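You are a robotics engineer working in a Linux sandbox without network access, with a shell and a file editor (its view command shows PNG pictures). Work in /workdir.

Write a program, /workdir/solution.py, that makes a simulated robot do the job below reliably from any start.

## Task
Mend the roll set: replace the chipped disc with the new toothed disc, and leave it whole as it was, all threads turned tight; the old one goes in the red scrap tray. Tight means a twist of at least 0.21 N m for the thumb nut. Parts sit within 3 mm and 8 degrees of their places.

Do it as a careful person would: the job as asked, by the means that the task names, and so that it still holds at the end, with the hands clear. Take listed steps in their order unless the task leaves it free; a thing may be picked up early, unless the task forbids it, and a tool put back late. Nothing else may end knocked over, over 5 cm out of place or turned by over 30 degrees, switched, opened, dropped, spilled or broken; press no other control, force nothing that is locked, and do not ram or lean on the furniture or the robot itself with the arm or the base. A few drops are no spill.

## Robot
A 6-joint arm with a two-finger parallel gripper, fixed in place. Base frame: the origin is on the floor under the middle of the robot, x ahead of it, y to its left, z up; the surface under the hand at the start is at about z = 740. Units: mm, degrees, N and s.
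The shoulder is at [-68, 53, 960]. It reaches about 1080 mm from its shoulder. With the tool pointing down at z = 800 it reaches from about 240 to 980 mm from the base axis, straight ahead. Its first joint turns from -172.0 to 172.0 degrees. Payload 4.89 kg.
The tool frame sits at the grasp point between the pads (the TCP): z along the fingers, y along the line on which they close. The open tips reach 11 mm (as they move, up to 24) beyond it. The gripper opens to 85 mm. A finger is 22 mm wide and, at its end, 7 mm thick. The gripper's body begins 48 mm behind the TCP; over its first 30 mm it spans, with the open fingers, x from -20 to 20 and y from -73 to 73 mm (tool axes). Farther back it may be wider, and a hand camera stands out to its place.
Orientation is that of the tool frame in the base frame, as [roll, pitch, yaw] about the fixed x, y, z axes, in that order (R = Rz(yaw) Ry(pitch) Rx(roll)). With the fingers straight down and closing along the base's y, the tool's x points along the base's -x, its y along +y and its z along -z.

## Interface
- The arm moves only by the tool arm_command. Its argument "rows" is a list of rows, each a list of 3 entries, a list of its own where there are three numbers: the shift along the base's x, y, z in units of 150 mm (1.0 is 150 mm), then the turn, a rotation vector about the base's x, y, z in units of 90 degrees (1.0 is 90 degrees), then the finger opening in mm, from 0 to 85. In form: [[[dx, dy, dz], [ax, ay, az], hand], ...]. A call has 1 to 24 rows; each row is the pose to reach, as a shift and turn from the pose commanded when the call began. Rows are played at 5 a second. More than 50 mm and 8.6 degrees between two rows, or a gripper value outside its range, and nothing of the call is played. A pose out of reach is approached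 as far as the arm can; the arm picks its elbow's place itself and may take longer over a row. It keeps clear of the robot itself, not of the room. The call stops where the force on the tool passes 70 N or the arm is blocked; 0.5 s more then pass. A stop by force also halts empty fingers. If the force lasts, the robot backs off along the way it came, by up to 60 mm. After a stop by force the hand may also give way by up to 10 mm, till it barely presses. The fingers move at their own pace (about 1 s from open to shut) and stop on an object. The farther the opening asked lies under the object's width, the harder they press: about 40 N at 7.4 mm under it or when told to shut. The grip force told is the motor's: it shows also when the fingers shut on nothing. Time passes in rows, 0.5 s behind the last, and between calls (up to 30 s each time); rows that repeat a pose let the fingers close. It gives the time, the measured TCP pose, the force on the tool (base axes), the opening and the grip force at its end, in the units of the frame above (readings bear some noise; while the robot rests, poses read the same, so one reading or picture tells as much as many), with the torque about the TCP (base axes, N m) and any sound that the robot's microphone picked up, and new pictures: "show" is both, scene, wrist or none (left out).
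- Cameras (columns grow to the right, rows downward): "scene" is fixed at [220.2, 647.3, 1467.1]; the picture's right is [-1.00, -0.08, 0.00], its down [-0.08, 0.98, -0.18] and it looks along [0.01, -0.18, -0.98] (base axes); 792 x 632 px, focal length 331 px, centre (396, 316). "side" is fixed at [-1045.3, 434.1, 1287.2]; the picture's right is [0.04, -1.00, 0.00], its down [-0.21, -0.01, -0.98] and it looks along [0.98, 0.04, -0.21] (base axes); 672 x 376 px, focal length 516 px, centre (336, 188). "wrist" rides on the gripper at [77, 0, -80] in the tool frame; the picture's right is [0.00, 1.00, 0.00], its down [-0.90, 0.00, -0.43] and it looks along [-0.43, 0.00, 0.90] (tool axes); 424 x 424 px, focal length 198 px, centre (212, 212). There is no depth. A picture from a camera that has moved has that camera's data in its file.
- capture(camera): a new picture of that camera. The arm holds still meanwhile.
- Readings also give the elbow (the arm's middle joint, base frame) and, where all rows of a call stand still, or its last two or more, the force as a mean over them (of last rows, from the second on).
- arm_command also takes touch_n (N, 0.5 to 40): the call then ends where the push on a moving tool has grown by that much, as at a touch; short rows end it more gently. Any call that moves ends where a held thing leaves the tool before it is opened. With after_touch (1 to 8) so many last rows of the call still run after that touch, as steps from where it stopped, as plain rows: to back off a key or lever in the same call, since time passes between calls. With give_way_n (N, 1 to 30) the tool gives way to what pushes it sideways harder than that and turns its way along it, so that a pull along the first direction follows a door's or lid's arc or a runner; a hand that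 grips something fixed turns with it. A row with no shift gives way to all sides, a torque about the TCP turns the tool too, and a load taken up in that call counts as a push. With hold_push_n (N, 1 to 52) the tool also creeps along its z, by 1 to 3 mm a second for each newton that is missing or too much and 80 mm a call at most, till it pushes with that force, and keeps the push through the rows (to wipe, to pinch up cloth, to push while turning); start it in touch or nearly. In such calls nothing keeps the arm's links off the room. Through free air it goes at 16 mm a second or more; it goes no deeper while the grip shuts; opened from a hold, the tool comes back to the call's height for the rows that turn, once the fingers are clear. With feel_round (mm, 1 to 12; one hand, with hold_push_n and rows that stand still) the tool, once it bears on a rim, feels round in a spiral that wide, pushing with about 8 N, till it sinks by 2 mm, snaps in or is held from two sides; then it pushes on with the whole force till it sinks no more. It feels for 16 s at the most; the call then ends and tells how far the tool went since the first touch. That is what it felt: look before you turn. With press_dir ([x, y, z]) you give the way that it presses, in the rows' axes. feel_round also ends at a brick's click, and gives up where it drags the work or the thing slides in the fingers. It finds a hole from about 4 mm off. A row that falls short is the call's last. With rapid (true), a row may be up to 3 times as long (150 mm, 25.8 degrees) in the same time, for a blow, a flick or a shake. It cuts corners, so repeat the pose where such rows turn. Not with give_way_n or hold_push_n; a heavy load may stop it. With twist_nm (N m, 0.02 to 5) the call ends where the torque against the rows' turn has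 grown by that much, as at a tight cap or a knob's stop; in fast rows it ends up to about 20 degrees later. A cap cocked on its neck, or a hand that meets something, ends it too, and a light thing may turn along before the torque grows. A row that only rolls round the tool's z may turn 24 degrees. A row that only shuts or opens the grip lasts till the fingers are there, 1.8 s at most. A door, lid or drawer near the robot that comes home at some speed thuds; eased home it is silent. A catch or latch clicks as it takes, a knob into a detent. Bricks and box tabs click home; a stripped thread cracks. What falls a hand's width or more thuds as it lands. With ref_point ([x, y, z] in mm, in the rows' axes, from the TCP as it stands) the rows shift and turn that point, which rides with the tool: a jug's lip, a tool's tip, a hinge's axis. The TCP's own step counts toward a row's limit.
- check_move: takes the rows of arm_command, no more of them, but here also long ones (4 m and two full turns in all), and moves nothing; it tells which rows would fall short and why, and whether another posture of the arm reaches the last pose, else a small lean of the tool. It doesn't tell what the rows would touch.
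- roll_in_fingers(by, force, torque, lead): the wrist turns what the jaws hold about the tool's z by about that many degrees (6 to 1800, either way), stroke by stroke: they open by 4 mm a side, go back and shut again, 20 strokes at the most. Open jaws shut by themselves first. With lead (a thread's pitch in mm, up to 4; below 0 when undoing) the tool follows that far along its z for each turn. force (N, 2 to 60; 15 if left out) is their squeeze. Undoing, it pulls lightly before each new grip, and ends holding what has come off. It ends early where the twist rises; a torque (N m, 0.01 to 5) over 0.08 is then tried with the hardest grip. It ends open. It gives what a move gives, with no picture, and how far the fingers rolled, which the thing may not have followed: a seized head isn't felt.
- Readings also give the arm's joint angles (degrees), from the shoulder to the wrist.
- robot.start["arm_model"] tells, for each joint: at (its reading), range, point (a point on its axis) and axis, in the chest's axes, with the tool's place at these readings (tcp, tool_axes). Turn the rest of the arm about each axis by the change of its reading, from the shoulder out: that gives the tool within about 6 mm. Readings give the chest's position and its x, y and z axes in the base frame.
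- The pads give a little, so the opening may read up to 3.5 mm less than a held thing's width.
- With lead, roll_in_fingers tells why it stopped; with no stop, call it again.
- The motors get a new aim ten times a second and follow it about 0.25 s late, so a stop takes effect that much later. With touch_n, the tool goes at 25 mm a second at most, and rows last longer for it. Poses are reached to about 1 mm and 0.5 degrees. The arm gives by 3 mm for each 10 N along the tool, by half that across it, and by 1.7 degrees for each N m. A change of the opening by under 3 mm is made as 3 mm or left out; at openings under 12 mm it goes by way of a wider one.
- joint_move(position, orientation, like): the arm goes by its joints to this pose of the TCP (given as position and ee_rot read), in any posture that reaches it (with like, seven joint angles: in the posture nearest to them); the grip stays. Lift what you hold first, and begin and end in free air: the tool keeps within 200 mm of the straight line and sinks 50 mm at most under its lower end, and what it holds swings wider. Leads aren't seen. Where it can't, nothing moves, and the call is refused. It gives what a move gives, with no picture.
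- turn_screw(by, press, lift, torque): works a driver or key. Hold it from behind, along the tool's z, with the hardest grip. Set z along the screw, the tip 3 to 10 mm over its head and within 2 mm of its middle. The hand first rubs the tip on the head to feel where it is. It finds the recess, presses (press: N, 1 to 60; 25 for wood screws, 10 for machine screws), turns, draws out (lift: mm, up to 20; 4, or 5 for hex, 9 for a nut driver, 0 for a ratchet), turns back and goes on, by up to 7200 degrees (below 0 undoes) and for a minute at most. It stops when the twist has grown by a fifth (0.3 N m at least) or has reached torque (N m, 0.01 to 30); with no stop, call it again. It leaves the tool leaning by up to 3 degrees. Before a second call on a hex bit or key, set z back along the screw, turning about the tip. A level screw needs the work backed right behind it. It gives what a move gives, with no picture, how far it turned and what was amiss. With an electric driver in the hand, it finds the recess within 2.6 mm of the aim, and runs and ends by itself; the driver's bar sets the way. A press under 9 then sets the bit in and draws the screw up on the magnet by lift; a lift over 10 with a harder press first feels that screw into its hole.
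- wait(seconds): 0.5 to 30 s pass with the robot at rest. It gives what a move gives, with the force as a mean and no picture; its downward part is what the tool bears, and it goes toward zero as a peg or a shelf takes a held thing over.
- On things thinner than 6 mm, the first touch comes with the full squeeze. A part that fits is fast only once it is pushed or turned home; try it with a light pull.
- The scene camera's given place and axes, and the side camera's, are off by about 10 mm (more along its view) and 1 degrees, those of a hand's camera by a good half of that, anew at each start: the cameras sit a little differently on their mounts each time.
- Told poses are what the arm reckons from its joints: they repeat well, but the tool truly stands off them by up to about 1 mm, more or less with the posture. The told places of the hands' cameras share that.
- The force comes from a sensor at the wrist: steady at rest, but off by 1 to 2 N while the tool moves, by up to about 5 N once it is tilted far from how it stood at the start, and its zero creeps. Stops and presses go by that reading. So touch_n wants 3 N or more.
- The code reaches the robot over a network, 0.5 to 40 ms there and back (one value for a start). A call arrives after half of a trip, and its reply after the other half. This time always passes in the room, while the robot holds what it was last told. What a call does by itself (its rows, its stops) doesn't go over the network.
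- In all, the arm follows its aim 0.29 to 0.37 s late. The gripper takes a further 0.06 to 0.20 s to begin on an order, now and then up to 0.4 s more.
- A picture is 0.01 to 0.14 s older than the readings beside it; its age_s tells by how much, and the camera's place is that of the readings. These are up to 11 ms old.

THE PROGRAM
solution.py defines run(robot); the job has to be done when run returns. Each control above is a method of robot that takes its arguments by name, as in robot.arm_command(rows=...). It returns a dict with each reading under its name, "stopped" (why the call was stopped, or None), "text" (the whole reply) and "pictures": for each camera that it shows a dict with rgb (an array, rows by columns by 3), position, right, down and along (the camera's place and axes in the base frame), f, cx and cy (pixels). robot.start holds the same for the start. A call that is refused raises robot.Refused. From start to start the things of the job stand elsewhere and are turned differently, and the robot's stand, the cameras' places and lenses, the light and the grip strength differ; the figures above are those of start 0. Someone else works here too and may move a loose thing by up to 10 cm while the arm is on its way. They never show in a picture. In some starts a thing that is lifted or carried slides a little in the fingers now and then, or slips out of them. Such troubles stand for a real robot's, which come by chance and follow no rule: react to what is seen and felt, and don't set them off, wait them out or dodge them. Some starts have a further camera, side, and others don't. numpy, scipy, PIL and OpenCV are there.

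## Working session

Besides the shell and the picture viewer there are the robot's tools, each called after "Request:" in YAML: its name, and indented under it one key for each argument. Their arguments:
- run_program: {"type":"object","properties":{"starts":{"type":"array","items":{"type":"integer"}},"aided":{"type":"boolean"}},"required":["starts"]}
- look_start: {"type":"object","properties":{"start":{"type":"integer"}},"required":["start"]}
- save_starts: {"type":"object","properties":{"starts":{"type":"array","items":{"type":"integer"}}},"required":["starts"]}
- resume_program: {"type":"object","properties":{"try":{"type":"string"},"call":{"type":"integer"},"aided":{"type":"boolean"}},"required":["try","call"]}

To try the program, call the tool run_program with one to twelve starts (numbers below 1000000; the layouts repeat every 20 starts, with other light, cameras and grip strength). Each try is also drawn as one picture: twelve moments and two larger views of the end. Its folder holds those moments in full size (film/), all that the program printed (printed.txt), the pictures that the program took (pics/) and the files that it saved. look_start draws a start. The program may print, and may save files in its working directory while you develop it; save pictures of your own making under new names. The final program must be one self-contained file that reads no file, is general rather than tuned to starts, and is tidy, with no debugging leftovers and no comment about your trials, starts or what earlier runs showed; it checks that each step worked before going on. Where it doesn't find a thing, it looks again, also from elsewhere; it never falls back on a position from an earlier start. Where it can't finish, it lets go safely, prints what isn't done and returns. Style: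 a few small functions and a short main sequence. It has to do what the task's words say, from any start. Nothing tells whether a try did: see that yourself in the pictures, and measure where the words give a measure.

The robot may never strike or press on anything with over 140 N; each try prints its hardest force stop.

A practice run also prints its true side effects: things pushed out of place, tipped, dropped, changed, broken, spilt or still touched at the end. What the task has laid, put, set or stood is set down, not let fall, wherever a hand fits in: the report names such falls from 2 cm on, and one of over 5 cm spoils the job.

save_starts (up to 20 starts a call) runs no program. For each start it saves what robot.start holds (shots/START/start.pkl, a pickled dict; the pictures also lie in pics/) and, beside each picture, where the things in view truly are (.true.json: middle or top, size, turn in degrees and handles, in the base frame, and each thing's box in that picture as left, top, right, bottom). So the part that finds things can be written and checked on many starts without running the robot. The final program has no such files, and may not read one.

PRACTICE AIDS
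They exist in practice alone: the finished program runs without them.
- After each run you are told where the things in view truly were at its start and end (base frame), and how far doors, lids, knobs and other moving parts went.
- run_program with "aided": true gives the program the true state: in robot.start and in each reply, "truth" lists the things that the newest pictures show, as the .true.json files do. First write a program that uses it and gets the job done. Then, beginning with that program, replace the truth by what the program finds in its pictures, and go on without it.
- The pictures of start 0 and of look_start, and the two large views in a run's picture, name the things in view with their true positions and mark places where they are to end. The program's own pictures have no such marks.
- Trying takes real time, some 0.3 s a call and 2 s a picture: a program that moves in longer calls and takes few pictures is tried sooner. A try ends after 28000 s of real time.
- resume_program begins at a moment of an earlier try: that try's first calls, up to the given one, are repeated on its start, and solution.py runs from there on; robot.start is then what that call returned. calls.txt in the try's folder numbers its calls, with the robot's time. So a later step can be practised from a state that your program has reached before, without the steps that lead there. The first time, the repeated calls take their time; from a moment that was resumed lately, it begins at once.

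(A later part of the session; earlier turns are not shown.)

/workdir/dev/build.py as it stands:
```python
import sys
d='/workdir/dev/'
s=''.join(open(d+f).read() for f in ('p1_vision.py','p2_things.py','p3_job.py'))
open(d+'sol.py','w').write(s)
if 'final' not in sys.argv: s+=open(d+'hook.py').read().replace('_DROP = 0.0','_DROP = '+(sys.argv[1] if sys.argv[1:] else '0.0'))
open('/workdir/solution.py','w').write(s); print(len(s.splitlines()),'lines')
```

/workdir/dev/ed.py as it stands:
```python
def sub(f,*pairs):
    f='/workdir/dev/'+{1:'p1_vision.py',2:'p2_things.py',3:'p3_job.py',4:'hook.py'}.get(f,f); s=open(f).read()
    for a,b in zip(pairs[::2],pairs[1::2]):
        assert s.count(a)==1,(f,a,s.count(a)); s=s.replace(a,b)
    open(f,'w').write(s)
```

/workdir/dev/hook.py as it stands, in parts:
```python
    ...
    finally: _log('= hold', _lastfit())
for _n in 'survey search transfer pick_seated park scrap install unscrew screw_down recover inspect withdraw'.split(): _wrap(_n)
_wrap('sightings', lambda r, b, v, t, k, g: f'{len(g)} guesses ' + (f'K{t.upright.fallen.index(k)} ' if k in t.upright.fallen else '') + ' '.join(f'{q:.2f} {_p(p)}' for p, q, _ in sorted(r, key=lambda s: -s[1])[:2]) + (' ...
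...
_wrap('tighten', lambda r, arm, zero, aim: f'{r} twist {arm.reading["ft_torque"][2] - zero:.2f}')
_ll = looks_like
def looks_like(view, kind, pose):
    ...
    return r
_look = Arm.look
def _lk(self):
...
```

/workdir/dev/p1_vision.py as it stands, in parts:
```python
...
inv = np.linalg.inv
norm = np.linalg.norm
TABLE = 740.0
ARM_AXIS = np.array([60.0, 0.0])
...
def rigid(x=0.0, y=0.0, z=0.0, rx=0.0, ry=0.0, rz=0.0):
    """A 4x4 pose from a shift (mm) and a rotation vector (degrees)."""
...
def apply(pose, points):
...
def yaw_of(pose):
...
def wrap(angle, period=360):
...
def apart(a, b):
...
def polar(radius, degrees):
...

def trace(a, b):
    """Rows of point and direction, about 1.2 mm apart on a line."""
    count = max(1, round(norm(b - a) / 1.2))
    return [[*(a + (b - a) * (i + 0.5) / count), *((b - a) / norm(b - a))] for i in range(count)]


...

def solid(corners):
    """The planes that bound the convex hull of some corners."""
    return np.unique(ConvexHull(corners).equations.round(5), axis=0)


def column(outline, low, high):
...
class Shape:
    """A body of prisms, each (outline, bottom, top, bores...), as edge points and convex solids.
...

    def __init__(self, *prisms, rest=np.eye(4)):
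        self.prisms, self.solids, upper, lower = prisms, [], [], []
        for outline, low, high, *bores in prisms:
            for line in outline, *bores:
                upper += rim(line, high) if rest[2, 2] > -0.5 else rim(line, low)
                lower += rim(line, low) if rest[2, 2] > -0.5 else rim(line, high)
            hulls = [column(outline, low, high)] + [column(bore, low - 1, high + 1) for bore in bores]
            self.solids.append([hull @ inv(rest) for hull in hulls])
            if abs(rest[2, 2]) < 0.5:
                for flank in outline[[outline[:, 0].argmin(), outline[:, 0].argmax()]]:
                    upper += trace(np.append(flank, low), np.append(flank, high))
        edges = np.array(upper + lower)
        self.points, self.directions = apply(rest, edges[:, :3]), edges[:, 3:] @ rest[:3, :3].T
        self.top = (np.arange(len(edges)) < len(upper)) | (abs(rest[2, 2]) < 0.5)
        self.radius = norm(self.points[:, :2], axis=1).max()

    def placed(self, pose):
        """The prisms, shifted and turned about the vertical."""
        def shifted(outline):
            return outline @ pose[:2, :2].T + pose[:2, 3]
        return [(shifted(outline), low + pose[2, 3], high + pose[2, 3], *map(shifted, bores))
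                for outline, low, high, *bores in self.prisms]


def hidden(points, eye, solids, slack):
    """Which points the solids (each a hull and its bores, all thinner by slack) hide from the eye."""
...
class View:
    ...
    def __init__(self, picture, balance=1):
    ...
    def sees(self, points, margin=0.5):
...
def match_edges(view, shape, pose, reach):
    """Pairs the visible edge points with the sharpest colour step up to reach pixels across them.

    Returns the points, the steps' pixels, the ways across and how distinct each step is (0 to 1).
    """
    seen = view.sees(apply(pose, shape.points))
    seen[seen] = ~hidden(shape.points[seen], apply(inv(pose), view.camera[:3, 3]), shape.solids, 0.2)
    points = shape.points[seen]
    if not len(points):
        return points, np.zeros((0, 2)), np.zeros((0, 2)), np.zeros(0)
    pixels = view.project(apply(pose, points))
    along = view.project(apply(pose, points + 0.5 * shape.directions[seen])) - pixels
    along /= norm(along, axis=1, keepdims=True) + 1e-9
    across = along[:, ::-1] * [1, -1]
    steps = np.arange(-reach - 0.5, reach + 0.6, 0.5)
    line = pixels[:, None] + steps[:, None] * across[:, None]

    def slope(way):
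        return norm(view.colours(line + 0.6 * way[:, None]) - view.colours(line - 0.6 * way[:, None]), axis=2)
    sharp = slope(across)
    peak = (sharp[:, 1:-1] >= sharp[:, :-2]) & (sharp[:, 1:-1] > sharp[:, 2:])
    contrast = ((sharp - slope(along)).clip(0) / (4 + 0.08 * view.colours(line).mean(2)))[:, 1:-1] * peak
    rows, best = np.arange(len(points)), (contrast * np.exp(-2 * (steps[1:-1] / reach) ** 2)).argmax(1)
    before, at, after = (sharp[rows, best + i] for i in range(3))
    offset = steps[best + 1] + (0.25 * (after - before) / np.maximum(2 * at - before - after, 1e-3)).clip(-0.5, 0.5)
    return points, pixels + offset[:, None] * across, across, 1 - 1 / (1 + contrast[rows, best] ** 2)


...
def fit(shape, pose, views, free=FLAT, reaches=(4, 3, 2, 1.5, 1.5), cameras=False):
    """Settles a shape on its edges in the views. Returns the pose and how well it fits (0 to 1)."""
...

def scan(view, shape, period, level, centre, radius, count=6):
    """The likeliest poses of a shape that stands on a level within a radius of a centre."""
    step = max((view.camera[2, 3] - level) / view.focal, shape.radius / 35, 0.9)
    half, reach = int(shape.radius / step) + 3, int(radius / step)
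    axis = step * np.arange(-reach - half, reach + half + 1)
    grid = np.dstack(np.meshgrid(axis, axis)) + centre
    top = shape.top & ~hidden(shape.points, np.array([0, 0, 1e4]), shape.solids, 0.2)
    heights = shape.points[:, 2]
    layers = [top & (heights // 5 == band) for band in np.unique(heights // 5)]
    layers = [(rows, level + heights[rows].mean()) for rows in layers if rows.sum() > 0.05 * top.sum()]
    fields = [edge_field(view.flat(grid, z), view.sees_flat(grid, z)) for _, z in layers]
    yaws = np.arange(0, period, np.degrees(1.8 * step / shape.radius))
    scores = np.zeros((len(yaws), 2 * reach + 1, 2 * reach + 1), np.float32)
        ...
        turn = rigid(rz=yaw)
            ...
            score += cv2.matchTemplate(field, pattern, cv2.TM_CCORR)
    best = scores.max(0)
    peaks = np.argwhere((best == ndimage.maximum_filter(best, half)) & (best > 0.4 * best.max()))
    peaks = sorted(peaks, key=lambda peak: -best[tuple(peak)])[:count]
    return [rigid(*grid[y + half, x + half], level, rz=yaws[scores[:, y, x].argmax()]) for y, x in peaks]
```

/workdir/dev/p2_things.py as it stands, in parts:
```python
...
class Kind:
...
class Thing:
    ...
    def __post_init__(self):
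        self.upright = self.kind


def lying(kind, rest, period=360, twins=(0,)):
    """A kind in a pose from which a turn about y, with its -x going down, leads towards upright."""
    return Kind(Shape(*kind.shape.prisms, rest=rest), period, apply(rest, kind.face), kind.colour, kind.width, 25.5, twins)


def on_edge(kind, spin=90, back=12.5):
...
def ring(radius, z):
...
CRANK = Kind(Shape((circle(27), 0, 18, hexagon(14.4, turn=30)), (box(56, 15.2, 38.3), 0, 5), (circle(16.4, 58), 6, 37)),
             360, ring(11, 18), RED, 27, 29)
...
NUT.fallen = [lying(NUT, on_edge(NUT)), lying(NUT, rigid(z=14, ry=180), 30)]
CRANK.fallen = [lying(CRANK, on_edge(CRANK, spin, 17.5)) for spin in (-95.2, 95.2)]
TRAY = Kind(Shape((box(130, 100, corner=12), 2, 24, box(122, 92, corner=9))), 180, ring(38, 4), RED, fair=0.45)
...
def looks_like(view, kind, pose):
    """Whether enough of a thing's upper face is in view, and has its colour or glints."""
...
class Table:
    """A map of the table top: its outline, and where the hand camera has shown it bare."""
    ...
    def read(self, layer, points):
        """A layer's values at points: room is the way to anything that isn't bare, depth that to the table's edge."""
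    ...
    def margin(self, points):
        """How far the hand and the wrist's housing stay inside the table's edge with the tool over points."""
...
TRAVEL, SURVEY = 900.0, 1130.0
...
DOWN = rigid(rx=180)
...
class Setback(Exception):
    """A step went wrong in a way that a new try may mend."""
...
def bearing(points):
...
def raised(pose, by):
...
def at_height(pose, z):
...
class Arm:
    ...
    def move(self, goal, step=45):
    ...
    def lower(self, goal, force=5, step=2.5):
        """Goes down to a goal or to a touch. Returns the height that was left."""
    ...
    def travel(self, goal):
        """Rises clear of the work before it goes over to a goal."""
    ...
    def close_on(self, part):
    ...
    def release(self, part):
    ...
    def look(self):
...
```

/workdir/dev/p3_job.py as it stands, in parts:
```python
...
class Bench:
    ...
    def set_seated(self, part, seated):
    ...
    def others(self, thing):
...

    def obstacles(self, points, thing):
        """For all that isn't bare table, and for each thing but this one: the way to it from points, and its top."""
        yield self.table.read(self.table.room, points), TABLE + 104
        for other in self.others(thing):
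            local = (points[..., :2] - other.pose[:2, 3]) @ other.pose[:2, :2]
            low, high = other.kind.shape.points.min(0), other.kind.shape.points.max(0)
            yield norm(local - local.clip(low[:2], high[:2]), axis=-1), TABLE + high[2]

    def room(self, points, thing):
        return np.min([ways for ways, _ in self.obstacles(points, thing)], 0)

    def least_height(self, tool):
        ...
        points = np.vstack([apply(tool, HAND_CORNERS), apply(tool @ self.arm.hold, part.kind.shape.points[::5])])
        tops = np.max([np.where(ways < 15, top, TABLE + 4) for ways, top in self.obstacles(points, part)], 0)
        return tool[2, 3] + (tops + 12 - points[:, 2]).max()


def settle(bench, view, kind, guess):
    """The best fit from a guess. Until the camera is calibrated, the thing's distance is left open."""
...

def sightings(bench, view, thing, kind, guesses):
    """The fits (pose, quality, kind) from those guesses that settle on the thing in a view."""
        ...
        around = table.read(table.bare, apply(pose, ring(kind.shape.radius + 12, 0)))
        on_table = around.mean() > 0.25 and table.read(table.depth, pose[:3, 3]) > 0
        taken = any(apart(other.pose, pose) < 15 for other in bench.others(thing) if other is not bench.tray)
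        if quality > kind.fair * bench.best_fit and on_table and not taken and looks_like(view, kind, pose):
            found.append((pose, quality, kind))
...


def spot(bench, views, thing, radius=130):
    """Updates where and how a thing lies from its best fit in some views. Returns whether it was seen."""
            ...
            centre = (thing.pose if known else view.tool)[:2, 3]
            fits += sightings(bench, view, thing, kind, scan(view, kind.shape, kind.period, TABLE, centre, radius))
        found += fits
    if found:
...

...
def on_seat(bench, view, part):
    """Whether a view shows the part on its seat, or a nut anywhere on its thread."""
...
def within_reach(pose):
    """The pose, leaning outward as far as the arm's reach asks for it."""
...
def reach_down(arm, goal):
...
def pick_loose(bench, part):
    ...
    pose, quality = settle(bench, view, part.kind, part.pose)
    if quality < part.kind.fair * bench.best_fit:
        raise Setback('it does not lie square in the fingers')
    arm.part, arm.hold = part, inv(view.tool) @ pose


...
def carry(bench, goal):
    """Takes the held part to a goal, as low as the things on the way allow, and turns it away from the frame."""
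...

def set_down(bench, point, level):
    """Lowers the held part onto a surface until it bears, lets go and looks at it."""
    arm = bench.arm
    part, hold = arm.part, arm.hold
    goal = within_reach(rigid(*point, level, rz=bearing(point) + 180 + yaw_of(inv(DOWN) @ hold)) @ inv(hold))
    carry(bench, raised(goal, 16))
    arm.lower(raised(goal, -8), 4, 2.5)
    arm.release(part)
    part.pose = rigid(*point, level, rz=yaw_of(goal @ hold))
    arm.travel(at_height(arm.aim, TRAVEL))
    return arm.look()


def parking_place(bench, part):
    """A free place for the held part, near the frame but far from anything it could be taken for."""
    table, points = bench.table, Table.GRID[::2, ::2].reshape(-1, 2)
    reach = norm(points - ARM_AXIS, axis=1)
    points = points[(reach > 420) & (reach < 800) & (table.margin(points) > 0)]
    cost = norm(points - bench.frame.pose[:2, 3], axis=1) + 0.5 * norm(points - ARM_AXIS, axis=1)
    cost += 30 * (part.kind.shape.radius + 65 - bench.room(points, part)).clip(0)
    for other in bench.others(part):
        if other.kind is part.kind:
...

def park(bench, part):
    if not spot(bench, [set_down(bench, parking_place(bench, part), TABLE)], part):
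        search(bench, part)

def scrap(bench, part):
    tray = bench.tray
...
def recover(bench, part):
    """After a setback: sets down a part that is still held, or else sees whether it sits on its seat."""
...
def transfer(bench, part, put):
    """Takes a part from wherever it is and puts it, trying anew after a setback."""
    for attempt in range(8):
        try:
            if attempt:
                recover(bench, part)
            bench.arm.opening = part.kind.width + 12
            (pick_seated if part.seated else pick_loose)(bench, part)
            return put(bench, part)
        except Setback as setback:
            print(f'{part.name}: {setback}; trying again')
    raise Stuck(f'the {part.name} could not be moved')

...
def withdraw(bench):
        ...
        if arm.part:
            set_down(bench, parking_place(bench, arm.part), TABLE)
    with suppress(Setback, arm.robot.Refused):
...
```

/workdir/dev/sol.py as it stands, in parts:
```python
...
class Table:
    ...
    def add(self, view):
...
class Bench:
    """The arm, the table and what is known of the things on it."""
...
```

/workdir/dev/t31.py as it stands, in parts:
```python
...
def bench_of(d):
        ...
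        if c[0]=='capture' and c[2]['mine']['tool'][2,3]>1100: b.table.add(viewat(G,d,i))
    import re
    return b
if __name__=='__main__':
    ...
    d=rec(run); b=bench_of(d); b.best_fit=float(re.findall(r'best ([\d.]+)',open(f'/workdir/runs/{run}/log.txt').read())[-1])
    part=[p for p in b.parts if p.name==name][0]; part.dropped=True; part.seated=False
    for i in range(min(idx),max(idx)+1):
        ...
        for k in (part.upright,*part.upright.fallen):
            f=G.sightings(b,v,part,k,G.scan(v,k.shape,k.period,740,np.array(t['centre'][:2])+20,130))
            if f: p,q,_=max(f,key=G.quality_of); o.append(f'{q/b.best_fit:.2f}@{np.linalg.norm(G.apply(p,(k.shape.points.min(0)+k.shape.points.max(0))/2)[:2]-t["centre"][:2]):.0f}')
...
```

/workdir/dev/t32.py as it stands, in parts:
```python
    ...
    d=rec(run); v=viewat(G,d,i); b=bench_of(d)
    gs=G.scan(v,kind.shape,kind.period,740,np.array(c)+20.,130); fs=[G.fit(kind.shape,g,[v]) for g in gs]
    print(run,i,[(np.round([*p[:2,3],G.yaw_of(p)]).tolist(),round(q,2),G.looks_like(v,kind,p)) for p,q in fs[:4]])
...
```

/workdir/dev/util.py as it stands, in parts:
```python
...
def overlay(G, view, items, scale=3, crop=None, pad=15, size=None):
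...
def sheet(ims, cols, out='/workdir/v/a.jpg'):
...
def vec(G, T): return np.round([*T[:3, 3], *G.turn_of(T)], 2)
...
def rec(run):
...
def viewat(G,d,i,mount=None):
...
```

View /workdir/v/a.jpg

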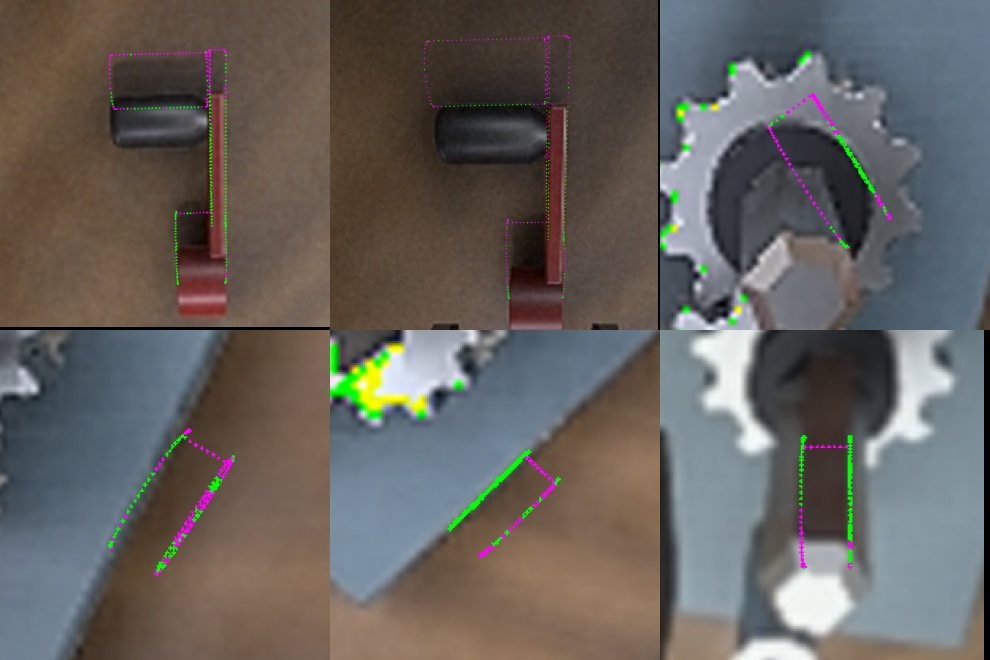

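```bash
cd /workdir/dev; python3 - <<'E'
from ed import sub
s=open('p1_vision.py').read()
a=s.index('def trace('); b=s.index('def solid(')
s=s[:a]+'''def trace(a, b, normal=(0, 0, 0)):
    """Rows of point, direction and normal, about 1.2 mm apart on a line. A sharp edge has no normal."""
    count = max(1, round(norm(b - a) / 1.2))
    return [[a + (b - a) * (i + 0.5) / count, (b - a) / norm(b - a), normal] for i in range(count)]


def rim(outline, z):
    corners = np.c_[outline, np.full(len(outline), z)]
    return [row for a, b in zip(corners, np.roll(corners, -1, 0)) for row in trace(a, b)]


def flanks(outline, low, high):
    """Lines along a prism's wall; each shows as an edge where it is seen in profile."""
    normals = outline - outline.mean(0)
    return [row for corner, normal in zip(outline, normals)
            for row in trace(np.append(corner, low), np.append(corner, high), np.append(normal / norm(normal), 0))]


'''+s[b:]
a=s.index('    def __init__(self, *prisms, rest'); b=s.index('    def placed(')
s=s[:a]+'''    def __init__(self, *prisms, rest=np.eye(4)):
        self.prisms, self.solids, rows, top = prisms, [], [], []
        for outline, low, high, *bores in prisms:
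            hulls = [column(outline, low, high)] + [column(bore, low - 1, high + 1) for bore in bores]
            self.solids.append([hull @ inv(rest) for hull in hulls])
            for line, (z, facing) in product((outline, *bores), ((low, -1), (high, 1))):
                rows += rim(line, z)
                top += [facing * rest[2, 2] > -0.5] * (len(rows) - len(top))
            if abs(rest[2, 2]) < 0.5:
                rows += flanks(outline, low, high)
                top += [True] * (len(rows) - len(top))
        self.points, self.directions, self.normals = np.moveaxis(np.array(rows) @ rest[:3, :3].T, 1, 0)
        self.points += rest[:3, 3]
        self.top, self.radius = np.array(top), norm(self.points[:, :2], axis=1).max()

    def shown(self, eye, among):
        """Which of some points show as edges to an eye."""
        sight = (eye - self.points) / norm(eye - self.points, axis=1, keepdims=True)
        shown = among & (abs((sight * self.normals).sum(1)) < 0.09) & (abs((sight * self.directions).sum(1)) < 0.85)
        shown[shown] = ~hidden(self.points[shown], eye, self.solids, 0.2)
        return shown

'''+s[b:]
open('p1_vision.py','w').write(s)
sub(1,'''    seen = view.sees(apply(pose, shape.points))
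    seen[seen] = ~hidden(shape.points[seen], apply(inv(pose), view.camera[:3, 3]), shape.solids, 0.2)
''','''    seen = shape.shown(apply(inv(pose), view.camera[:3, 3]), view.sees(apply(pose, shape.points)))
''',"    top = shape.top & ~hidden(shape.points, np.array([0, 0, 1e4]), shape.solids, 0.2)\n    heights = shape.points[:, 2]\n","    top, heights = shape.shown(np.array([0, 0, 1e4]), shape.top), shape.points[:, 2]\n",
'''def scan(view, shape, period, level, centre, radius, count=6):
    """The likeliest poses of a shape that stands on a level within a radius of a centre."""
    step = max((view.camera[2, 3] - level) / view.focal''','''def scan(view, shape, period, centre, radius, vacant):
    """The likeliest poses of a shape on the table, at places near a centre that pass the test vacant."""
    step = max((view.camera[2, 3] - TABLE) / view.focal''',
"level + heights[rows].mean()","TABLE + heights[rows].mean()",
"    best = scores.max(0)\n","    places = grid[half:-half, half:-half]\n    best = scores.max(0) * vacant(places)\n",
'''[:count]
    return [rigid(*grid[y + half, x + half], level, rz''','''[:6]
    return [rigid(*places[y, x], TABLE, rz''')
sub(3,'''        taken = any(apart(other.pose, pose) < 15 for other in bench.others(thing) if other is not bench.tray)
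        if quality > kind.fair * bench.best_fit and on_table and not taken and looks_like(view, kind, pose):''',
'''        if (quality > kind.fair * bench.best_fit and around.mean() > 0.25 and bench.vacant(pose[:2, 3], thing)
                and looks_like(view, kind, pose)):''',
'''        on_table = around.mean() > 0.25 and table.read(table.depth, pose[:3, 3]) > 0
''','',
'''            fits += sightings(bench, view, thing, kind, scan(view, kind.shape, kind.period, TABLE, centre, radius))
''','''            guesses = scan(view, kind.shape, kind.period, centre, radius, lambda places: bench.vacant(places, thing))
            fits += sightings(bench, view, thing, kind, guesses)
''',
'''    def obstacles(self, points, thing):
        """For all that isn't bare table, and for each thing but this one: the way to it from points, and its top."""
        yield self.table.read(self.table.room, points), TABLE + 104
        for other in self.others(thing):
            local = (points[..., :2] - other.pose[:2, 3]) @ other.pose[:2, :2]
            low, high = other.kind.shape.points.min(0), other.kind.shape.points.max(0)
            yield norm(local - local.clip(low[:2], high[:2]), axis=-1), TABLE + high[2]

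    def room(self, points, thing):
        return np.min([ways for ways, _ in self.obstacles(points, thing)], 0)
''','''    def vacant(self, points, thing):
        """Whether this thing may lie at points: on the table, and clear of all others but the tray."""
        clear = [other.way(points) > 8 for other in self.others(thing) if other is not self.tray]
        return np.all([self.table.read(self.table.depth, points) > 0, *clear], 0)

    def room(self, points, thing):
        """The way from points to anything but bare table and this thing."""
        return np.min([self.table.read(self.table.room, points), *[other.way(points) for other in self.others(thing)]], 0)
''',
'''        tops = np.max([np.where(ways < 15, top, TABLE + 4) for ways, top in self.obstacles(points, part)], 0)
        return tool[2, 3] + (tops + 12 - points[:, 2]).max()
''','''        tops = [np.where(self.table.read(self.table.room, points) < 15, 104, 4)]
        tops += [(other.way(points) < 15) * other.kind.shape.points[:, 2].max() for other in self.others(part)]
        return tool[2, 3] + (TABLE + np.max(tops, 0) + 12 - points[:, 2]).max()
''')
sub(2,'''        self.upright = self.kind

''','''        self.upright = self.kind

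    def way(self, points):
        """How far points are from the box round it, seen from above."""
        local, corners = (points[..., :2] - self.pose[:2, 3]) @ self.pose[:2, :2], self.kind.shape.points[:, :2]
        return norm(local - local.clip(corners.min(0), corners.max(0)), axis=-1)

''')
sub('t31.py',"G.scan(v,k.shape,k.period,740,np.array(t['centre'][:2])+20,130)","G.scan(v,k.shape,k.period,np.array(t['centre'][:2])+20,130,lambda p:b.vacant(p,part))",
"    import re\n    return b","    t=[t for c in C for t in c[2].get('truth',[]) if t['name']=='roll frame'][0]; b.frame.pose=G.rigid(*t['centre'][:2],740,rz=t['yaw'])\n    return b")
sub('t32.py',"G.scan(v,kind.shape,kind.period,740,np.array(c)+20.,130)","G.scan(v,kind.shape,kind.period,np.array(c)+20.,130,lambda p:b.vacant(p,None))")
E
python3 build.py; python3 t32.py; python3 t31.py
```

```text
1195 lines
018_start28 37 [([402.0, 507.0, 86.0], 0.6, np.False_), ([464.0, 472.0, -94.0], 0.47, np.False_), ([526.0, 647.0, 1.0], 0.21, np.False_), ([485.0, 544.0, 168.0], 0.17, np.False_)]
018_start28 40 [([405.0, 507.0, 87.0], 0.47, np.False_), ([461.0, 473.0, -94.0], 0.41, np.False_), ([486.0, 536.0, 171.0], 0.2, np.False_)]
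015_start17 358 [([477.0, 654.0, 42.0], 0.38, np.True_), ([467.0, 640.0, -127.0], 0.41, np.True_), ([473.0, 546.0, -31.0], 0.29, np.False_), ([460.0, 554.0, 153.0], 0.39, np.False_)]
015_start17 360 [([413.0, 482.0, 98.0], 0.34, np.False_), ([471.0, 494.0, 106.0], 0.3, np.False_), ([379.0, 473.0, 105.0], 0.28, np.False_), ([376.0, 472.0, 105.0], 0.29, np.False_)]
015_start17 362 [([343.0, 463.0, 104.0], 0.69, np.False_), ([433.0, 484.0, 104.0], 0.68, np.False_), ([474.0, 494.0, 104.0], 0.68, np.False_), ([457.0, 675.0, 76.0], 0.34, np.True_)]
018_start38 165 [([483.0, 462.0, -94.0], 0.58, np.True_), ([483.0, 477.0, 86.0], 0.58, np.True_), ([551.0, 292.0, 140.0], 0.23, np.True_), ([534.0, 510.0, 77.0], 0.36, np.False_)]
018_start28 hand crank 31 h 159 tilt 90 ['-', '-', '-'] 7.1
018_start28 hand crank 33 h 160 tilt 90 ['-', '1.09@1', '-'] 7.2
018_start28 hand crank 35 h 280 tilt 90 ['0.71@9', '1.07@3', '-'] 7.3
018_start28 hand crank 37 h 159 tilt 90 ['-', '-', '-'] 7.0
018_start28 hand crank 40 h 64 tilt 90 ['-', '-', '-'] 6.5
015_start16 left thumb nut 77 h 159 tilt 180 ['-', '0.81@179', '-'] 2.2
015_start16 left thumb nut 79 h 160 tilt 180 ['-', '-', '-'] 2.1
015_start16 left thumb nut 81 h 160 tilt 180 ['0.59@137', '0.59@136', '-'] 2.1
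015_start16 left thumb nut 84 h 61 tilt 180 ['-', '-', '-'] 5.8
015_start16 left thumb nut 88 h 26 tilt 180 ['-', '-', '-'] 5.8
015_start17 spacing collar 358 h 160 tilt 90 ['0.56@4', '-'] 1.8
015_start17 spacing collar 360 h 160 tilt 90 ['-', '-'] 1.8
015_start17 spacing collar 362 h 280 tilt 90 ['0.63@6', '-'] 0.9
018_start40 hand crank 435 h 160 tilt 0 ['1.07@1', '-', '0.74@38'] 6.8
018_start40 hand crank 437 h 160 tilt 0 ['0.93@0', '-', '-'] 7.0
018_start40 hand crank 439 h 160 tilt 0 ['0.87@0', '0.55@7', '-'] 6.8
018_start38 spacing collar 165 h 160 tilt 0 ['-', '-'] 1.7
018_start38 spacing collar 167 h 160 tilt 0 ['1.12@0', '-'] 1.8
018_start38 left thumb nut 78 h 160 tilt 0 ['1.07@1', '-', '0.87@1'] 1.8
018_start40 left thumb nut 76 h 160 tilt 0 ['1.08@0', '-', '0.93@1'] 1.9
018_start40 left thumb nut 78 h 160 tilt 0 ['-', '-', '-'] 1.9
018_start35 right thumb nut 118 h 160 tilt 0 ['1.10@1', '0.75@12', '0.95@1'] 2.0
018_start35 right thumb nut 120 h 159 tilt 0 ['1.38@0', '-', '0.87@3'] 2.0
```

View /workdir/v/a.jpg

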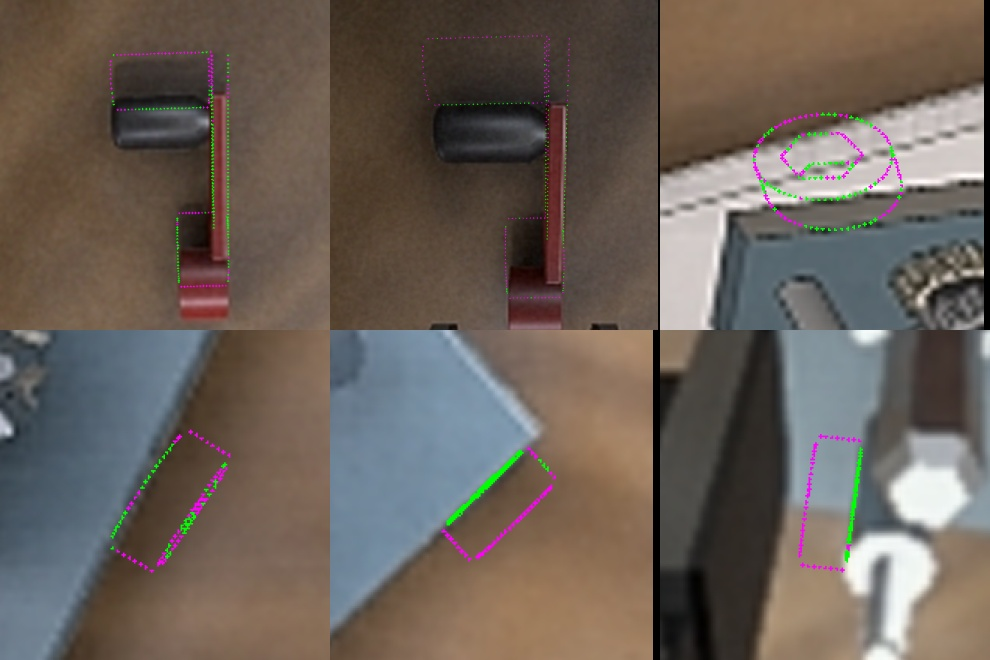

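```bash
cd /workdir/dev; cat > t33.py <<'E'
from t31 import *
d=rec('018_start28'); b=bench_of(d); k=G.CRANK.fallen[0]
v=viewat(G,d,33); p,q=max([G.fit(k.shape,g,[v]) for g in G.scan(v,k.shape,360,np.array([420,510.]),60,lambda p:1)],key=G.quality_of); print(vec(G,p),q)
ims=[]
for i in (37,40):
    v=viewat(G,d,i); print([vec(G,g) for g in G.scan(v,k.shape,360,np.array([420,510.]),60,lambda p:1)])
    p2,q=G.fit(k.shape,p,[v]); print(vec(G,p2),q,G.looks_like(v,k,p2)); ims.append(overlay(G,v,[(k.shape,p2)],4,size=400))
top=k.shape.shown(np.array([0,0,1e4]),k.shape.top); h=k.shape.points[:,2]//5
print([(int(x),int((top&(h==x)).sum()),int((top&(h==x)&(abs(k.shape.directions[:,0])>.9)).sum())) for x in np.unique(h)])
d=rec('015_start16'); b=bench_of(d); print(vec(G,b.frame.pose), b.vacant(np.array([602,207.]),None), b.table.read(b.table.depth,[602,207]))
sheet(ims,2)
E
python3 t33.py
```

```text
[387.36 507.61 740.     0.     0.    87.89] 0.8067647218704224
[array([402.28, 508.03, 740.  ,   0.  ,   0.  ,  82.51]), array([463.32, 468.65, 740.  ,  -0.  ,  -0.  , -97.75])]
[388.93 507.68 740.     0.     0.    86.24] 0.8090544939041138 True
[array([406.22, 508.03, 740.  ,   0.  ,   0.  ,  82.51]), array([463.32, 468.65, 740.  ,  -0.  ,  -0.  , -97.75])]
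[389.04 507.57 740.     0.     0.    86.79] 0.7307406067848206 False
[(0, 40, 0), (1, 82, 0), (2, 103, 37), (3, 88, 78), (4, 98, 0), (5, 78, 0)]
[672. 192. 740.   0.   0. -89.] False 405.0
```

View /workdir/v/a.jpg

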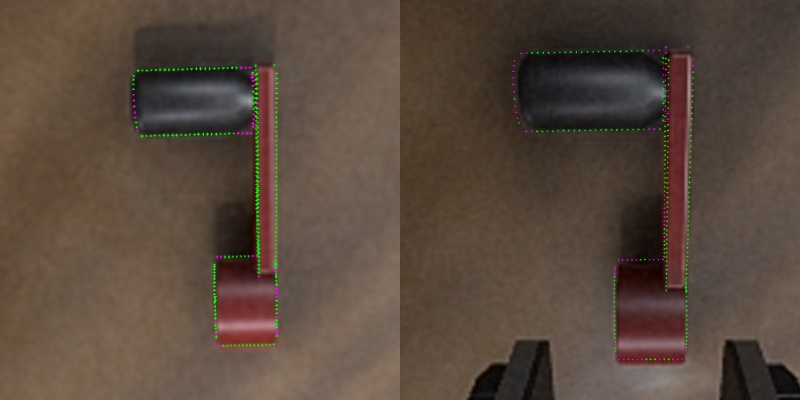

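```bash
cd /workdir/dev; python3 - <<'E'
from ed import sub
sub(2,"for spin in (-95.2, 95.2)]","for spin in (-84.8, 84.8)]",
"    return Kind(Shape(*kind.shape.prisms, rest=rest), period, apply(rest, kind.face), kind.colour, kind.width, 25.5, twins)",
"    core = apply(rest, np.multiply(kind.face, [1, 1, 0.5]))\n    return Kind(Shape(*kind.shape.prisms, rest=rest), period, core, kind.colour, kind.width, 25.5, fair=0.68)",
"def lying(kind, rest, period=360, twins=(0,)):","def lying(kind, rest, period=360):")
sub('t31.py',"part.dropped=True; part.seated=False","part.dropped=True; [b.set_seated(p,False) for p in b.parts[:b.parts.index(part)+1]]")
sub(3,'''def set_down(bench, point, level):
    """Lowers the held part onto a surface until it bears, lets go and looks at it."""
    arm = bench.arm
    part, hold = arm.part, arm.hold
    goal = within_reach(rigid(*point, level, rz=bearing(point) + 180 + yaw_of(inv(DOWN) @ hold)) @ inv(hold))
    carry(bench, raised(goal, 16))
    arm.lower(raised(goal, -8), 4, 2.5)
    arm.release(part)
    part.pose = rigid(*point, level, rz=yaw_of(goal @ hold))
    arm.travel(at_height(arm.aim, TRAVEL))
    return arm.look()
''','''def set_down(bench, point, level=TABLE, yaw=None):
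    """Lowers the held part onto a surface until it bears, lets go and looks at it."""
    arm = bench.arm
    part, hold = arm.part, arm.hold
    if yaw is None:
        yaw = bearing(point) + 180 + yaw_of(DOWN @ hold)
    part.pose = rigid(*point, level, rz=yaw)
    goal = within_reach(part.pose @ inv(hold))
    carry(bench, raised(goal, 16))
    arm.lower(raised(goal, -8), 4)
    arm.release(part)
    arm.travel(at_height(arm.aim, TRAVEL))
    return arm.look()
''',
'''def parking_place(bench, part):
    """A free place for the held part, near the frame but far from anything it could be taken for."""
    table, points = bench.table, Table.GRID[::2, ::2].reshape(-1, 2)
    reach = norm(points - ARM_AXIS, axis=1)
    points = points[(reach > 420) & (reach < 800) & (table.margin(points) > 0)]
    cost = norm(points - bench.frame.pose[:2, 3], axis=1) + 0.5 * norm(points - ARM_AXIS, axis=1)
    cost += 30 * (part.kind.shape.radius + 65 - bench.room(points, part)).clip(0)
''','''def parking_place(bench, part, room=65):
    """A place with room round the part, near the frame but far from anything it could be taken for."""
    table, points = bench.table, Table.GRID[::2, ::2].reshape(-1, 2)
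    reach = norm(points - ARM_AXIS, axis=1)
    points = points[(reach > 420) & (reach < 800) & (table.margin(points) > 0)]
    cost = norm(points - bench.frame.pose[:2, 3], axis=1) + 0.5 * norm(points - ARM_AXIS, axis=1)
    cost += 30 * (part.kind.shape.radius + room - bench.room(points, part)).clip(0)
''',
"spot(bench, [set_down(bench, parking_place(bench, part), TABLE)], part)","spot(bench, [set_down(bench, parking_place(bench, part))], part)",
"set_down(bench, parking_place(bench, arm.part), TABLE)","set_down(bench, parking_place(bench, arm.part))",
'''def scrap(bench, part):''','''def stand_up(bench, part):
    """Sets a fallen part down where there is room, grips it aslant there and gives it a quarter turn."""
    arm, place = bench.arm, roomy_place(bench, part)
    if not spot(bench, [set_down(bench, place, yaw=bearing(place) - 90)], part, 40) or part.kind is part.upright:
        return
    grip = part.pose @ rigid(-1.5, 0, part.kind.width / 2 - 6.8, ry=30) @ rigid(z=23.8) @ DOWN
    if abs(wrap(yaw_of(grip) - bearing(place) + 90)) > 45:
        return
    arm.travel(raised(grip, 40))
    reach_down(arm, grip)
    arm.close_on(part)
    arm.move(raised(grip, 22), 10)
    arm.move(arm.aim @ rigid(ry=90))
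    arm.lower(raised(arm.aim, -45), 4)
    arm.release(part)
    arm.move(raised(arm.aim, 70), 20)


def scrap(bench, part):''',
'''def park(bench, part):''','''def roomy_place(bench, part):
    """The place with most room for a hand that leans far to the left of it and a little to the right."""
    points = ARM_AXIS + np.vstack([polar(radius, np.arange(-150, 150)) for radius in range(500, 760, 20)])
    left = polar(1, bearing(points) + 90)
    room = np.minimum(bench.room(points, part), bench.room(points + 130 * left, part) + 30)
    return points[np.minimum(room, bench.table.margin(points - 120 * left) + 80).argmax()]


def park(bench, part):''',
"def parking_place(bench, part, room=65):","def parking_place(bench, part):","shape.radius + room - bench","shape.radius + 65 - bench",
'''    if quality < part.kind.fair * bench.best_fit:
        raise Setback('it does not lie square in the fingers')
    arm.part, arm.hold = part, inv(view.tool) @ pose
''','''    part.dropped = part.kind is not part.upright or quality < part.kind.fair * bench.best_fit
    arm.part, arm.hold = part, inv(view.tool) @ (part.pose if part.dropped else pose)
    if part.dropped and part.kind is part.upright:
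        raise Setback('it does not lie square in the fingers')
''',
'''    arm.release(part)
    seated = on_seat(''','''    arm.release(part)
    part.kind = part.upright
    seated = on_seat(''',
'''            return put(bench, part)
        except''','''            if part.kind is part.upright:
                return put(bench, part)
            stand_up(bench, part)
        except''',
'''    for attempt in range(8):
        try:
            if attempt:
                recover(bench, part)
''','''    setback = None
    for _ in range(10):
        try:
            if setback:
                recover(bench, part)
                setback = None
''','''        except Setback as setback:
            print(f'{part.name}: {setback}; trying again')
''','''        except Setback as error:
            setback = error
            print(f'{part.name}: {setback}; trying again')
''')
sub(4,"unscrew screw_down recover","unscrew screw_down stand_up recover")
E
python3 build.py; python3 t31.py; grep -n "def path" -A16 p2_things.py | head -5
```

```text
1231 lines
018_start28 hand crank 31 h 159 tilt 90 ['-', '-', '-'] 6.6
018_start28 hand crank 33 h 160 tilt 90 ['-', '1.08@2', '-'] 6.5
018_start28 hand crank 35 h 280 tilt 90 ['0.71@9', '1.05@2', '-'] 7.0
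018_start28 hand crank 37 h 159 tilt 90 ['-', '0.86@14', '-'] 6.9
018_start28 hand crank 40 h 64 tilt 90 ['-', '-', '-'] 6.8
015_start16 left thumb nut 77 h 159 tilt 180 ['0.89@0', '0.81@179', '1.07@0'] 1.9
015_start16 left thumb nut 79 h 160 tilt 180 ['0.97@2', '-', '1.07@0'] 2.0
015_start16 left thumb nut 81 h 160 tilt 180 ['0.94@1', '-', '1.06@0'] 1.9
015_start16 left thumb nut 84 h 61 tilt 180 ['0.63@2', '-', '0.86@0'] 5.7
015_start16 left thumb nut 88 h 26 tilt 180 ['0.65@0', '-', '-'] 5.9
015_start17 spacing collar 358 h 160 tilt 90 ['0.56@4', '-'] 1.7
015_start17 spacing collar 360 h 160 tilt 90 ['-', '-'] 1.8
015_start17 spacing collar 362 h 280 tilt 90 ['0.63@6', '-'] 0.9
018_start40 hand crank 435 h 160 tilt 0 ['1.07@1', '-', '-'] 6.8
018_start40 hand crank 437 h 160 tilt 0 ['0.93@0', '-', '-'] 6.9
018_start40 hand crank 439 h 160 tilt 0 ['0.87@0', '-', '-'] 6.8
018_start38 spacing collar 165 h 160 tilt 0 ['-', '-'] 1.9
018_start38 spacing collar 167 h 160 tilt 0 ['1.12@0', '-'] 1.9
018_start38 left thumb nut 78 h 160 tilt 0 ['1.07@1', '-', '0.87@1'] 2.0
018_start40 left thumb nut 76 h 160 tilt 0 ['1.08@0', '-', '0.93@1'] 2.0
018_start40 left thumb nut 78 h 160 tilt 0 ['-', '-', '-'] 2.0
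018_start35 right thumb nut 118 h 160 tilt 0 ['1.10@1', '0.75@12', '0.95@1'] 1.9
018_start35 right thumb nut 120 h 159 tilt 0 ['1.38@0', '-', '0.87@3'] 1.9
228:    def path(self, goal, step):
229-        """A straight way to a goal that keeps the last joint within its range."""
230-        start = self.aim
231-        spin = wrap(yaw_of(goal) - yaw_of(start))
232-        spin += 360 * round((self.reading['joint angles'][-1] - spin - wrist_roll(goal)) / 360)
```

```bash
cd /workdir/dev; python3 - <<'E'
from ed import sub
s=open('p1_vision.py').read()
a=s.index('    places = grid[half')
s=s[:a]+'''    best = scores.max(0)
    peaks = np.argwhere((best == ndimage.maximum_filter(best, 7)) & (best > 0.2 * best.max()))
    peaks = sorted(peaks, key=lambda peak: -best[tuple(peak)])[:250]
    return [rigid(*grid[y + half, x + half], TABLE, rz=yaws[scores[:, y, x].argmax()]) for y, x in peaks]
'''
open('p1_vision.py','w').write(s)
sub(1,'''centre, radius, vacant):
    """The likeliest poses of a shape on the table, at places near a centre that pass the test vacant."""''','''centre, radius):
    """Likely poses of a shape on the table within a radius of a centre, the likeliest first."""''')
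s=open('p3_job.py').read()
a=s.index('def sightings('); b=s.index('def spot(')
s=s[:a]+'''def plausible(bench, view, thing, kind, pose):
    """Whether a pose is on the table, clear of other things but the tray, and shows the thing's colour."""
    table, place = bench.table, pose[:2, 3]
    around = table.read(table.bare, apply(pose, ring(kind.shape.radius + 12, 0)))
    return (around.mean() > 0.25 and table.read(table.depth, place) > 0 and looks_like(view, kind, pose)
            and all(other.way(place) > 8 for other in bench.others(thing) if other is not bench.tray))


def sightings(bench, view, thing, kind, guesses):
    """The fits (pose, quality, kind) from those guesses that settle on the thing in a view."""
    fits = [(*settle(bench, view, kind, guess), kind) for guess in guesses]
    return [each for each in fits if each[1] > kind.fair * bench.best_fit and plausible(bench, view, thing, kind, each[0])]


'''+s[b:]
a=s.index('    def vacant('); b=s.index('    def room(')
s=s[:a]+s[b:]
open('p3_job.py','w').write(s)
sub(3,'''            guesses = scan(view, kind.shape, kind.period, centre, radius, lambda places: bench.vacant(places, thing))
            fits += sightings(bench, view, thing, kind, guesses)
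''','''            guesses = scan(view, kind.shape, kind.period, centre, radius)
            fits += sightings(bench, view, thing, kind, [g for g in guesses if plausible(bench, view, thing, kind, g)][:6])
''')
sub('t31.py',"G.scan(v,k.shape,k.period,np.array(t['centre'][:2])+20,130,lambda p:b.vacant(p,part))","[g for g in G.scan(v,k.shape,k.period,np.array(t['centre'][:2])+20,130) if G.plausible(b,v,part,k,g)][:6]")
s=open('hook.py').read(); a=s.index('_ll = looks_like'); b=s.index('_look = Arm.look'); open('hook.py','w').write(s[:a]+s[b:])
E
python3 build.py; python3 t31.py
```

```text
1221 lines
018_start28 hand crank 31 h 159 tilt 90 ['-', '-', '-'] 6.5
018_start28 hand crank 33 h 160 tilt 90 ['-', '1.08@2', '-'] 6.7
018_start28 hand crank 35 h 280 tilt 90 ['0.71@9', '1.05@2', '-'] 6.7
018_start28 hand crank 37 h 159 tilt 90 ['-', '0.86@14', '-'] 6.7
018_start28 hand crank 40 h 64 tilt 90 ['-', '0.82@4', '-'] 6.8
015_start16 left thumb nut 77 h 159 tilt 180 ['0.89@0', '0.81@179', '1.07@0'] 2.2
015_start16 left thumb nut 79 h 160 tilt 180 ['0.97@2', '-', '1.07@0'] 2.2
015_start16 left thumb nut 81 h 160 tilt 180 ['0.94@1', '-', '1.06@0'] 2.3
015_start16 left thumb nut 84 h 61 tilt 180 ['0.63@2', '-', '0.86@0'] 6.4
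015_start16 left thumb nut 88 h 26 tilt 180 ['0.65@0', '-', '-'] 5.9
015_start17 spacing collar 358 h 160 tilt 90 ['0.56@4', '-'] 1.7
015_start17 spacing collar 360 h 160 tilt 90 ['-', '0.96@1'] 1.8
015_start17 spacing collar 362 h 280 tilt 90 ['0.63@6', '0.99@0'] 0.9
018_start40 hand crank 435 h 160 tilt 0 ['1.07@1', '-', '-'] 6.4
018_start40 hand crank 437 h 160 tilt 0 ['0.93@0', '-', '-'] 6.9
018_start40 hand crank 439 h 160 tilt 0 ['0.87@0', '-', '-'] 7.0
018_start38 spacing collar 165 h 160 tilt 0 ['-', '-'] 1.8
018_start38 spacing collar 167 h 160 tilt 0 ['1.12@0', '-'] 1.9
018_start38 left thumb nut 78 h 160 tilt 0 ['1.07@1', '-', '0.87@1'] 2.0
018_start40 left thumb nut 76 h 160 tilt 0 ['1.08@0', '-', '0.93@1'] 2.1
018_start40 left thumb nut 78 h 160 tilt 0 ['-', '-', '-'] 1.9
018_start35 right thumb nut 118 h 160 tilt 0 ['1.10@1', '0.75@12', '0.95@1'] 2.0
018_start35 right thumb nut 120 h 159 tilt 0 ['1.38@0', '-', '0.87@3'] 2.1
```

```bash
cd /workdir/dev; cat > t33.py <<'E'
from t31 import *
d=rec('018_start28'); b=bench_of(d); k=G.CRANK.fallen[0]
for i in (37,40):
    v=viewat(G,d,i)
    for g in G.scan(v,k.shape,360,np.array([420,510.]),60)[:9]:
        p,q=G.fit(k.shape,g,[v]); print(vec(G,g)[[0,1,5]],G.plausible(b,v,b.parts[0],k,g),vec(G,p)[[0,1,5]],round(q,2))
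top=k.shape.shown(np.array([0,0,1e4]),k.shape.top); h=k.shape.points[:,2]//5
print([(int(x),int((top&(h==x)).sum()),int((top&(h==x)&(abs(k.shape.directions[:,0])>.9)).sum())) for x in np.unique(h)])
print(np.unique(k.shape.points[top&(abs(k.shape.directions[:,0])>.9)][:,1:].round(1),axis=0))
E
python3 t33.py
```

```text
[402.28 508.03  85.45] True [400.79 506.6   86.37] 0.64
[390.46 508.03  85.45] True [388.45 507.65  86.  ] 0.81
[459.38 468.65 -97.75] False [460.23 467.72 -99.89] 0.37
[427.88 492.28 -97.75] False [428.74 492.99 -94.39] 0.43
[435.75 490.31 -97.75] False [437.35 489.81 -97.77] 0.38
[390.46 527.72  67.77] False [390.72 527.28  67.92] 0.31
[404.25 523.78  64.83] False [404.58 523.15  65.28] 0.25
[449.54 500.15 176.8 ] False [447.84 500.78 174.88] 0.19
[370.77 533.63  73.67] False [373.67 531.83  70.87] 0.18
[390.46 508.03  85.45] True [389.08 507.54  86.23] 0.66
[402.28 506.06  85.45] True [401.45 506.67  86.47] 0.48
[459.38 468.65 -97.75] False [459.51 468.31 -99.03] 0.24
[ 433.78  474.55 -115.43] False [ 433.29  474.28 -114.54] 0.21
[390.46 525.75  67.77] False [389.45 524.77  69.3 ] 0.24
[433.78 490.31 -97.75] False [433.82 489.49 -97.97] 0.44
[ 414.09  490.31 -103.64] False [ 414.07  490.53 -100.27] 0.22
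[421.97 492.28 -97.75] False [421.89 490.64 -98.53] 0.34
[368.8  535.6   70.72] False [368.23 535.32  71.49] 0.13
[(-1, 2, 0), (0, 151, 0), (1, 78, 52), (2, 57, 41), (3, 116, 0), (4, 38, 0), (5, 24, 0)]
[[-65.9   8.9]
 [-49.6   7.6]
 [-13.5  14.6]
 [ 13.4  14.7]
 [ 13.5  12.4]]
```

```bash
cd /workdir/dev; python3 - <<'E'
from ed import sub
s=open('p1_vision.py').read()
a=s.index('    def __init__(self, *prisms, rest'); b=s.index('    def shown(')
s=s[:a]+'''    def __init__(self, *prisms, rest=np.eye(4)):
        self.prisms, self.solids, rows = prisms, [], []
        for outline, low, high, *bores in prisms:
            hulls = [column(outline, low, high)] + [column(bore, low - 1, high + 1) for bore in bores]
            self.solids.append([hull @ inv(rest) for hull in hulls])
            rows += [row for line in (outline, *bores) for z in (low, high) for row in rim(line, z)]
            if abs(rest[2, 2]) < 0.5:
                rows += flanks(outline, low, high)
        self.points, self.directions, self.normals = np.moveaxis(np.array(rows) @ rest[:3, :3].T, 1, 0)
        self.points += rest[:3, 3]
        self.radius = norm(self.points[:, :2], axis=1).max()
        above = np.array([0, 0, 1e5])
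        self.top = self.shown(above, self.normals.any(1) | ~hidden(self.points + [0, 0, 1], above, self.solids, -0.3))

'''+s[b:]
open('p1_vision.py','w').write(s)
sub(1,"top, heights = shape.shown(np.array([0, 0, 1e4]), shape.top), shape.points[:, 2]","top, heights = shape.top, shape.points[:, 2]")
E
python3 build.py; python3 t31.py | head -16; cat > t34.py <<'E'
from util import *
import sol as G, types, glob, re, time
# survey detection on recorded overviews
for f in sys.argv[1:]:
    d=rec(f); C=d['calls']; b=G.Bench(types.SimpleNamespace(start=d['start'])); t0=time.time()
    V=[viewat(G,d,i) for i,c in enumerate(C[:16]) if c[0]=='capture' and abs(c[2]['mine']['tool'][2,3]-1130)<2][:3]
    for v in V: b.table.add(v)
    mount=[c[2]['mine']['mount'] for c in C if c[0]=='capture'][-1]; o=[]
    T=[t for c in C[:25] for t in c[2].get('truth',[]) if 'centre' in t]
    for th,key in ((b.frame,'roll frame'),(b.tray,'scrap tray'),(b.new,'toothed disc')):
        ok=G.spot(b,V,th,550); tt=[t for t in T if t['name']==key and (key!='toothed disc' or t['centre'][2]<750)]
        o.append((key[:5],ok and tt and round(np.linalg.norm(th.pose[:2,3]-tt[0]['centre'][:2]))))
        if th is b.frame and mount is not G.HAND_CAMERA:
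            b.calibrated=True
            for v in V: v.camera=v.tool@mount
    print(f,len(V),o,'bare',int(b.table.bare.sum()*25/1e4),round(time.time()-t0),flush=True)
E
python3 t34.py 018_start24 018_start25 018_start28 018_start32 > /tmp/a.txt & python3 t34.py 018_start35 018_start38 018_start40 017_start13; wait; cat /tmp/a.txt
```

```text
1220 lines
018_start28 hand crank 31 h 159 tilt 90 ['-', '-', '-'] 5.8
018_start28 hand crank 33 h 160 tilt 90 ['-', '1.08@2', '-'] 5.9
018_start28 hand crank 35 h 280 tilt 90 ['0.71@9', '1.02@2', '-'] 6.4
018_start28 hand crank 37 h 159 tilt 90 ['-', '1.08@2', '-'] 6.0
018_start28 hand crank 40 h 64 tilt 90 ['-', '1.00@2', '-'] 5.9
015_start16 left thumb nut 77 h 159 tilt 180 ['0.90@0', '-', '1.05@0'] 1.3
015_start16 left thumb nut 79 h 160 tilt 180 ['0.97@2', '-', '1.07@0'] 1.4
015_start16 left thumb nut 81 h 160 tilt 180 ['0.94@1', '-', '1.06@0'] 1.3
015_start16 left thumb nut 84 h 61 tilt 180 ['0.64@2', '-', '0.86@0'] 3.2
015_start16 left thumb nut 88 h 26 tilt 180 ['0.65@0', '-', '-'] 3.2
015_start17 spacing collar 358 h 160 tilt 90 ['0.56@4', '1.10@1'] 1.0
015_start17 spacing collar 360 h 160 tilt 90 ['-', '0.97@1'] 1.1
015_start17 spacing collar 362 h 280 tilt 90 ['0.63@6', '0.99@0'] 0.6
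018_start40 hand crank 435 h 160 tilt 0 ['1.07@1', '-', '-'] 5.6
018_start40 hand crank 437 h 160 tilt 0 ['0.93@0', '-', '-'] 6.0
018_start40 hand crank 439 h 160 tilt 0 ['0.87@0', '-', '-'] 6.1
018_start35 2 [('roll ', 5), ('scrap', False), ('tooth', 0)] bare 47 55
018_start38 3 [('roll ', 6), ('scrap', 1), ('tooth', 1)] bare 62 58
018_start40 3 [('roll ', 3), ('scrap', 2), ('tooth', 1)] bare 64 57
017_start13 3 [('roll ', 4), ('scrap', 4), ('tooth', 2)] bare 65 56
018_start24 3 [('roll ', 8), ('scrap', 0), ('tooth', 0)] bare 68 53
018_start25 3 [('roll ', 7), ('scrap', 2), ('tooth', 9)] bare 63 55
018_start28 3 [('roll ', 6), ('scrap', 3), ('tooth', 1)] bare 65 58
018_start32 3 [('roll ', 6), ('scrap', 1), ('tooth', 1)] bare 59 57
```

```bash
cd /workdir/dev; python3 - <<'E'
from ed import sub
sub(3,"        part.pose = bench.frame.pose @ at_height(part.seat, 0)\n","        part.pose, part.dropped = bench.frame.pose @ at_height(part.seat, 0), not seated\n")
E
python3 build.py
```

```text
1220 lines
```

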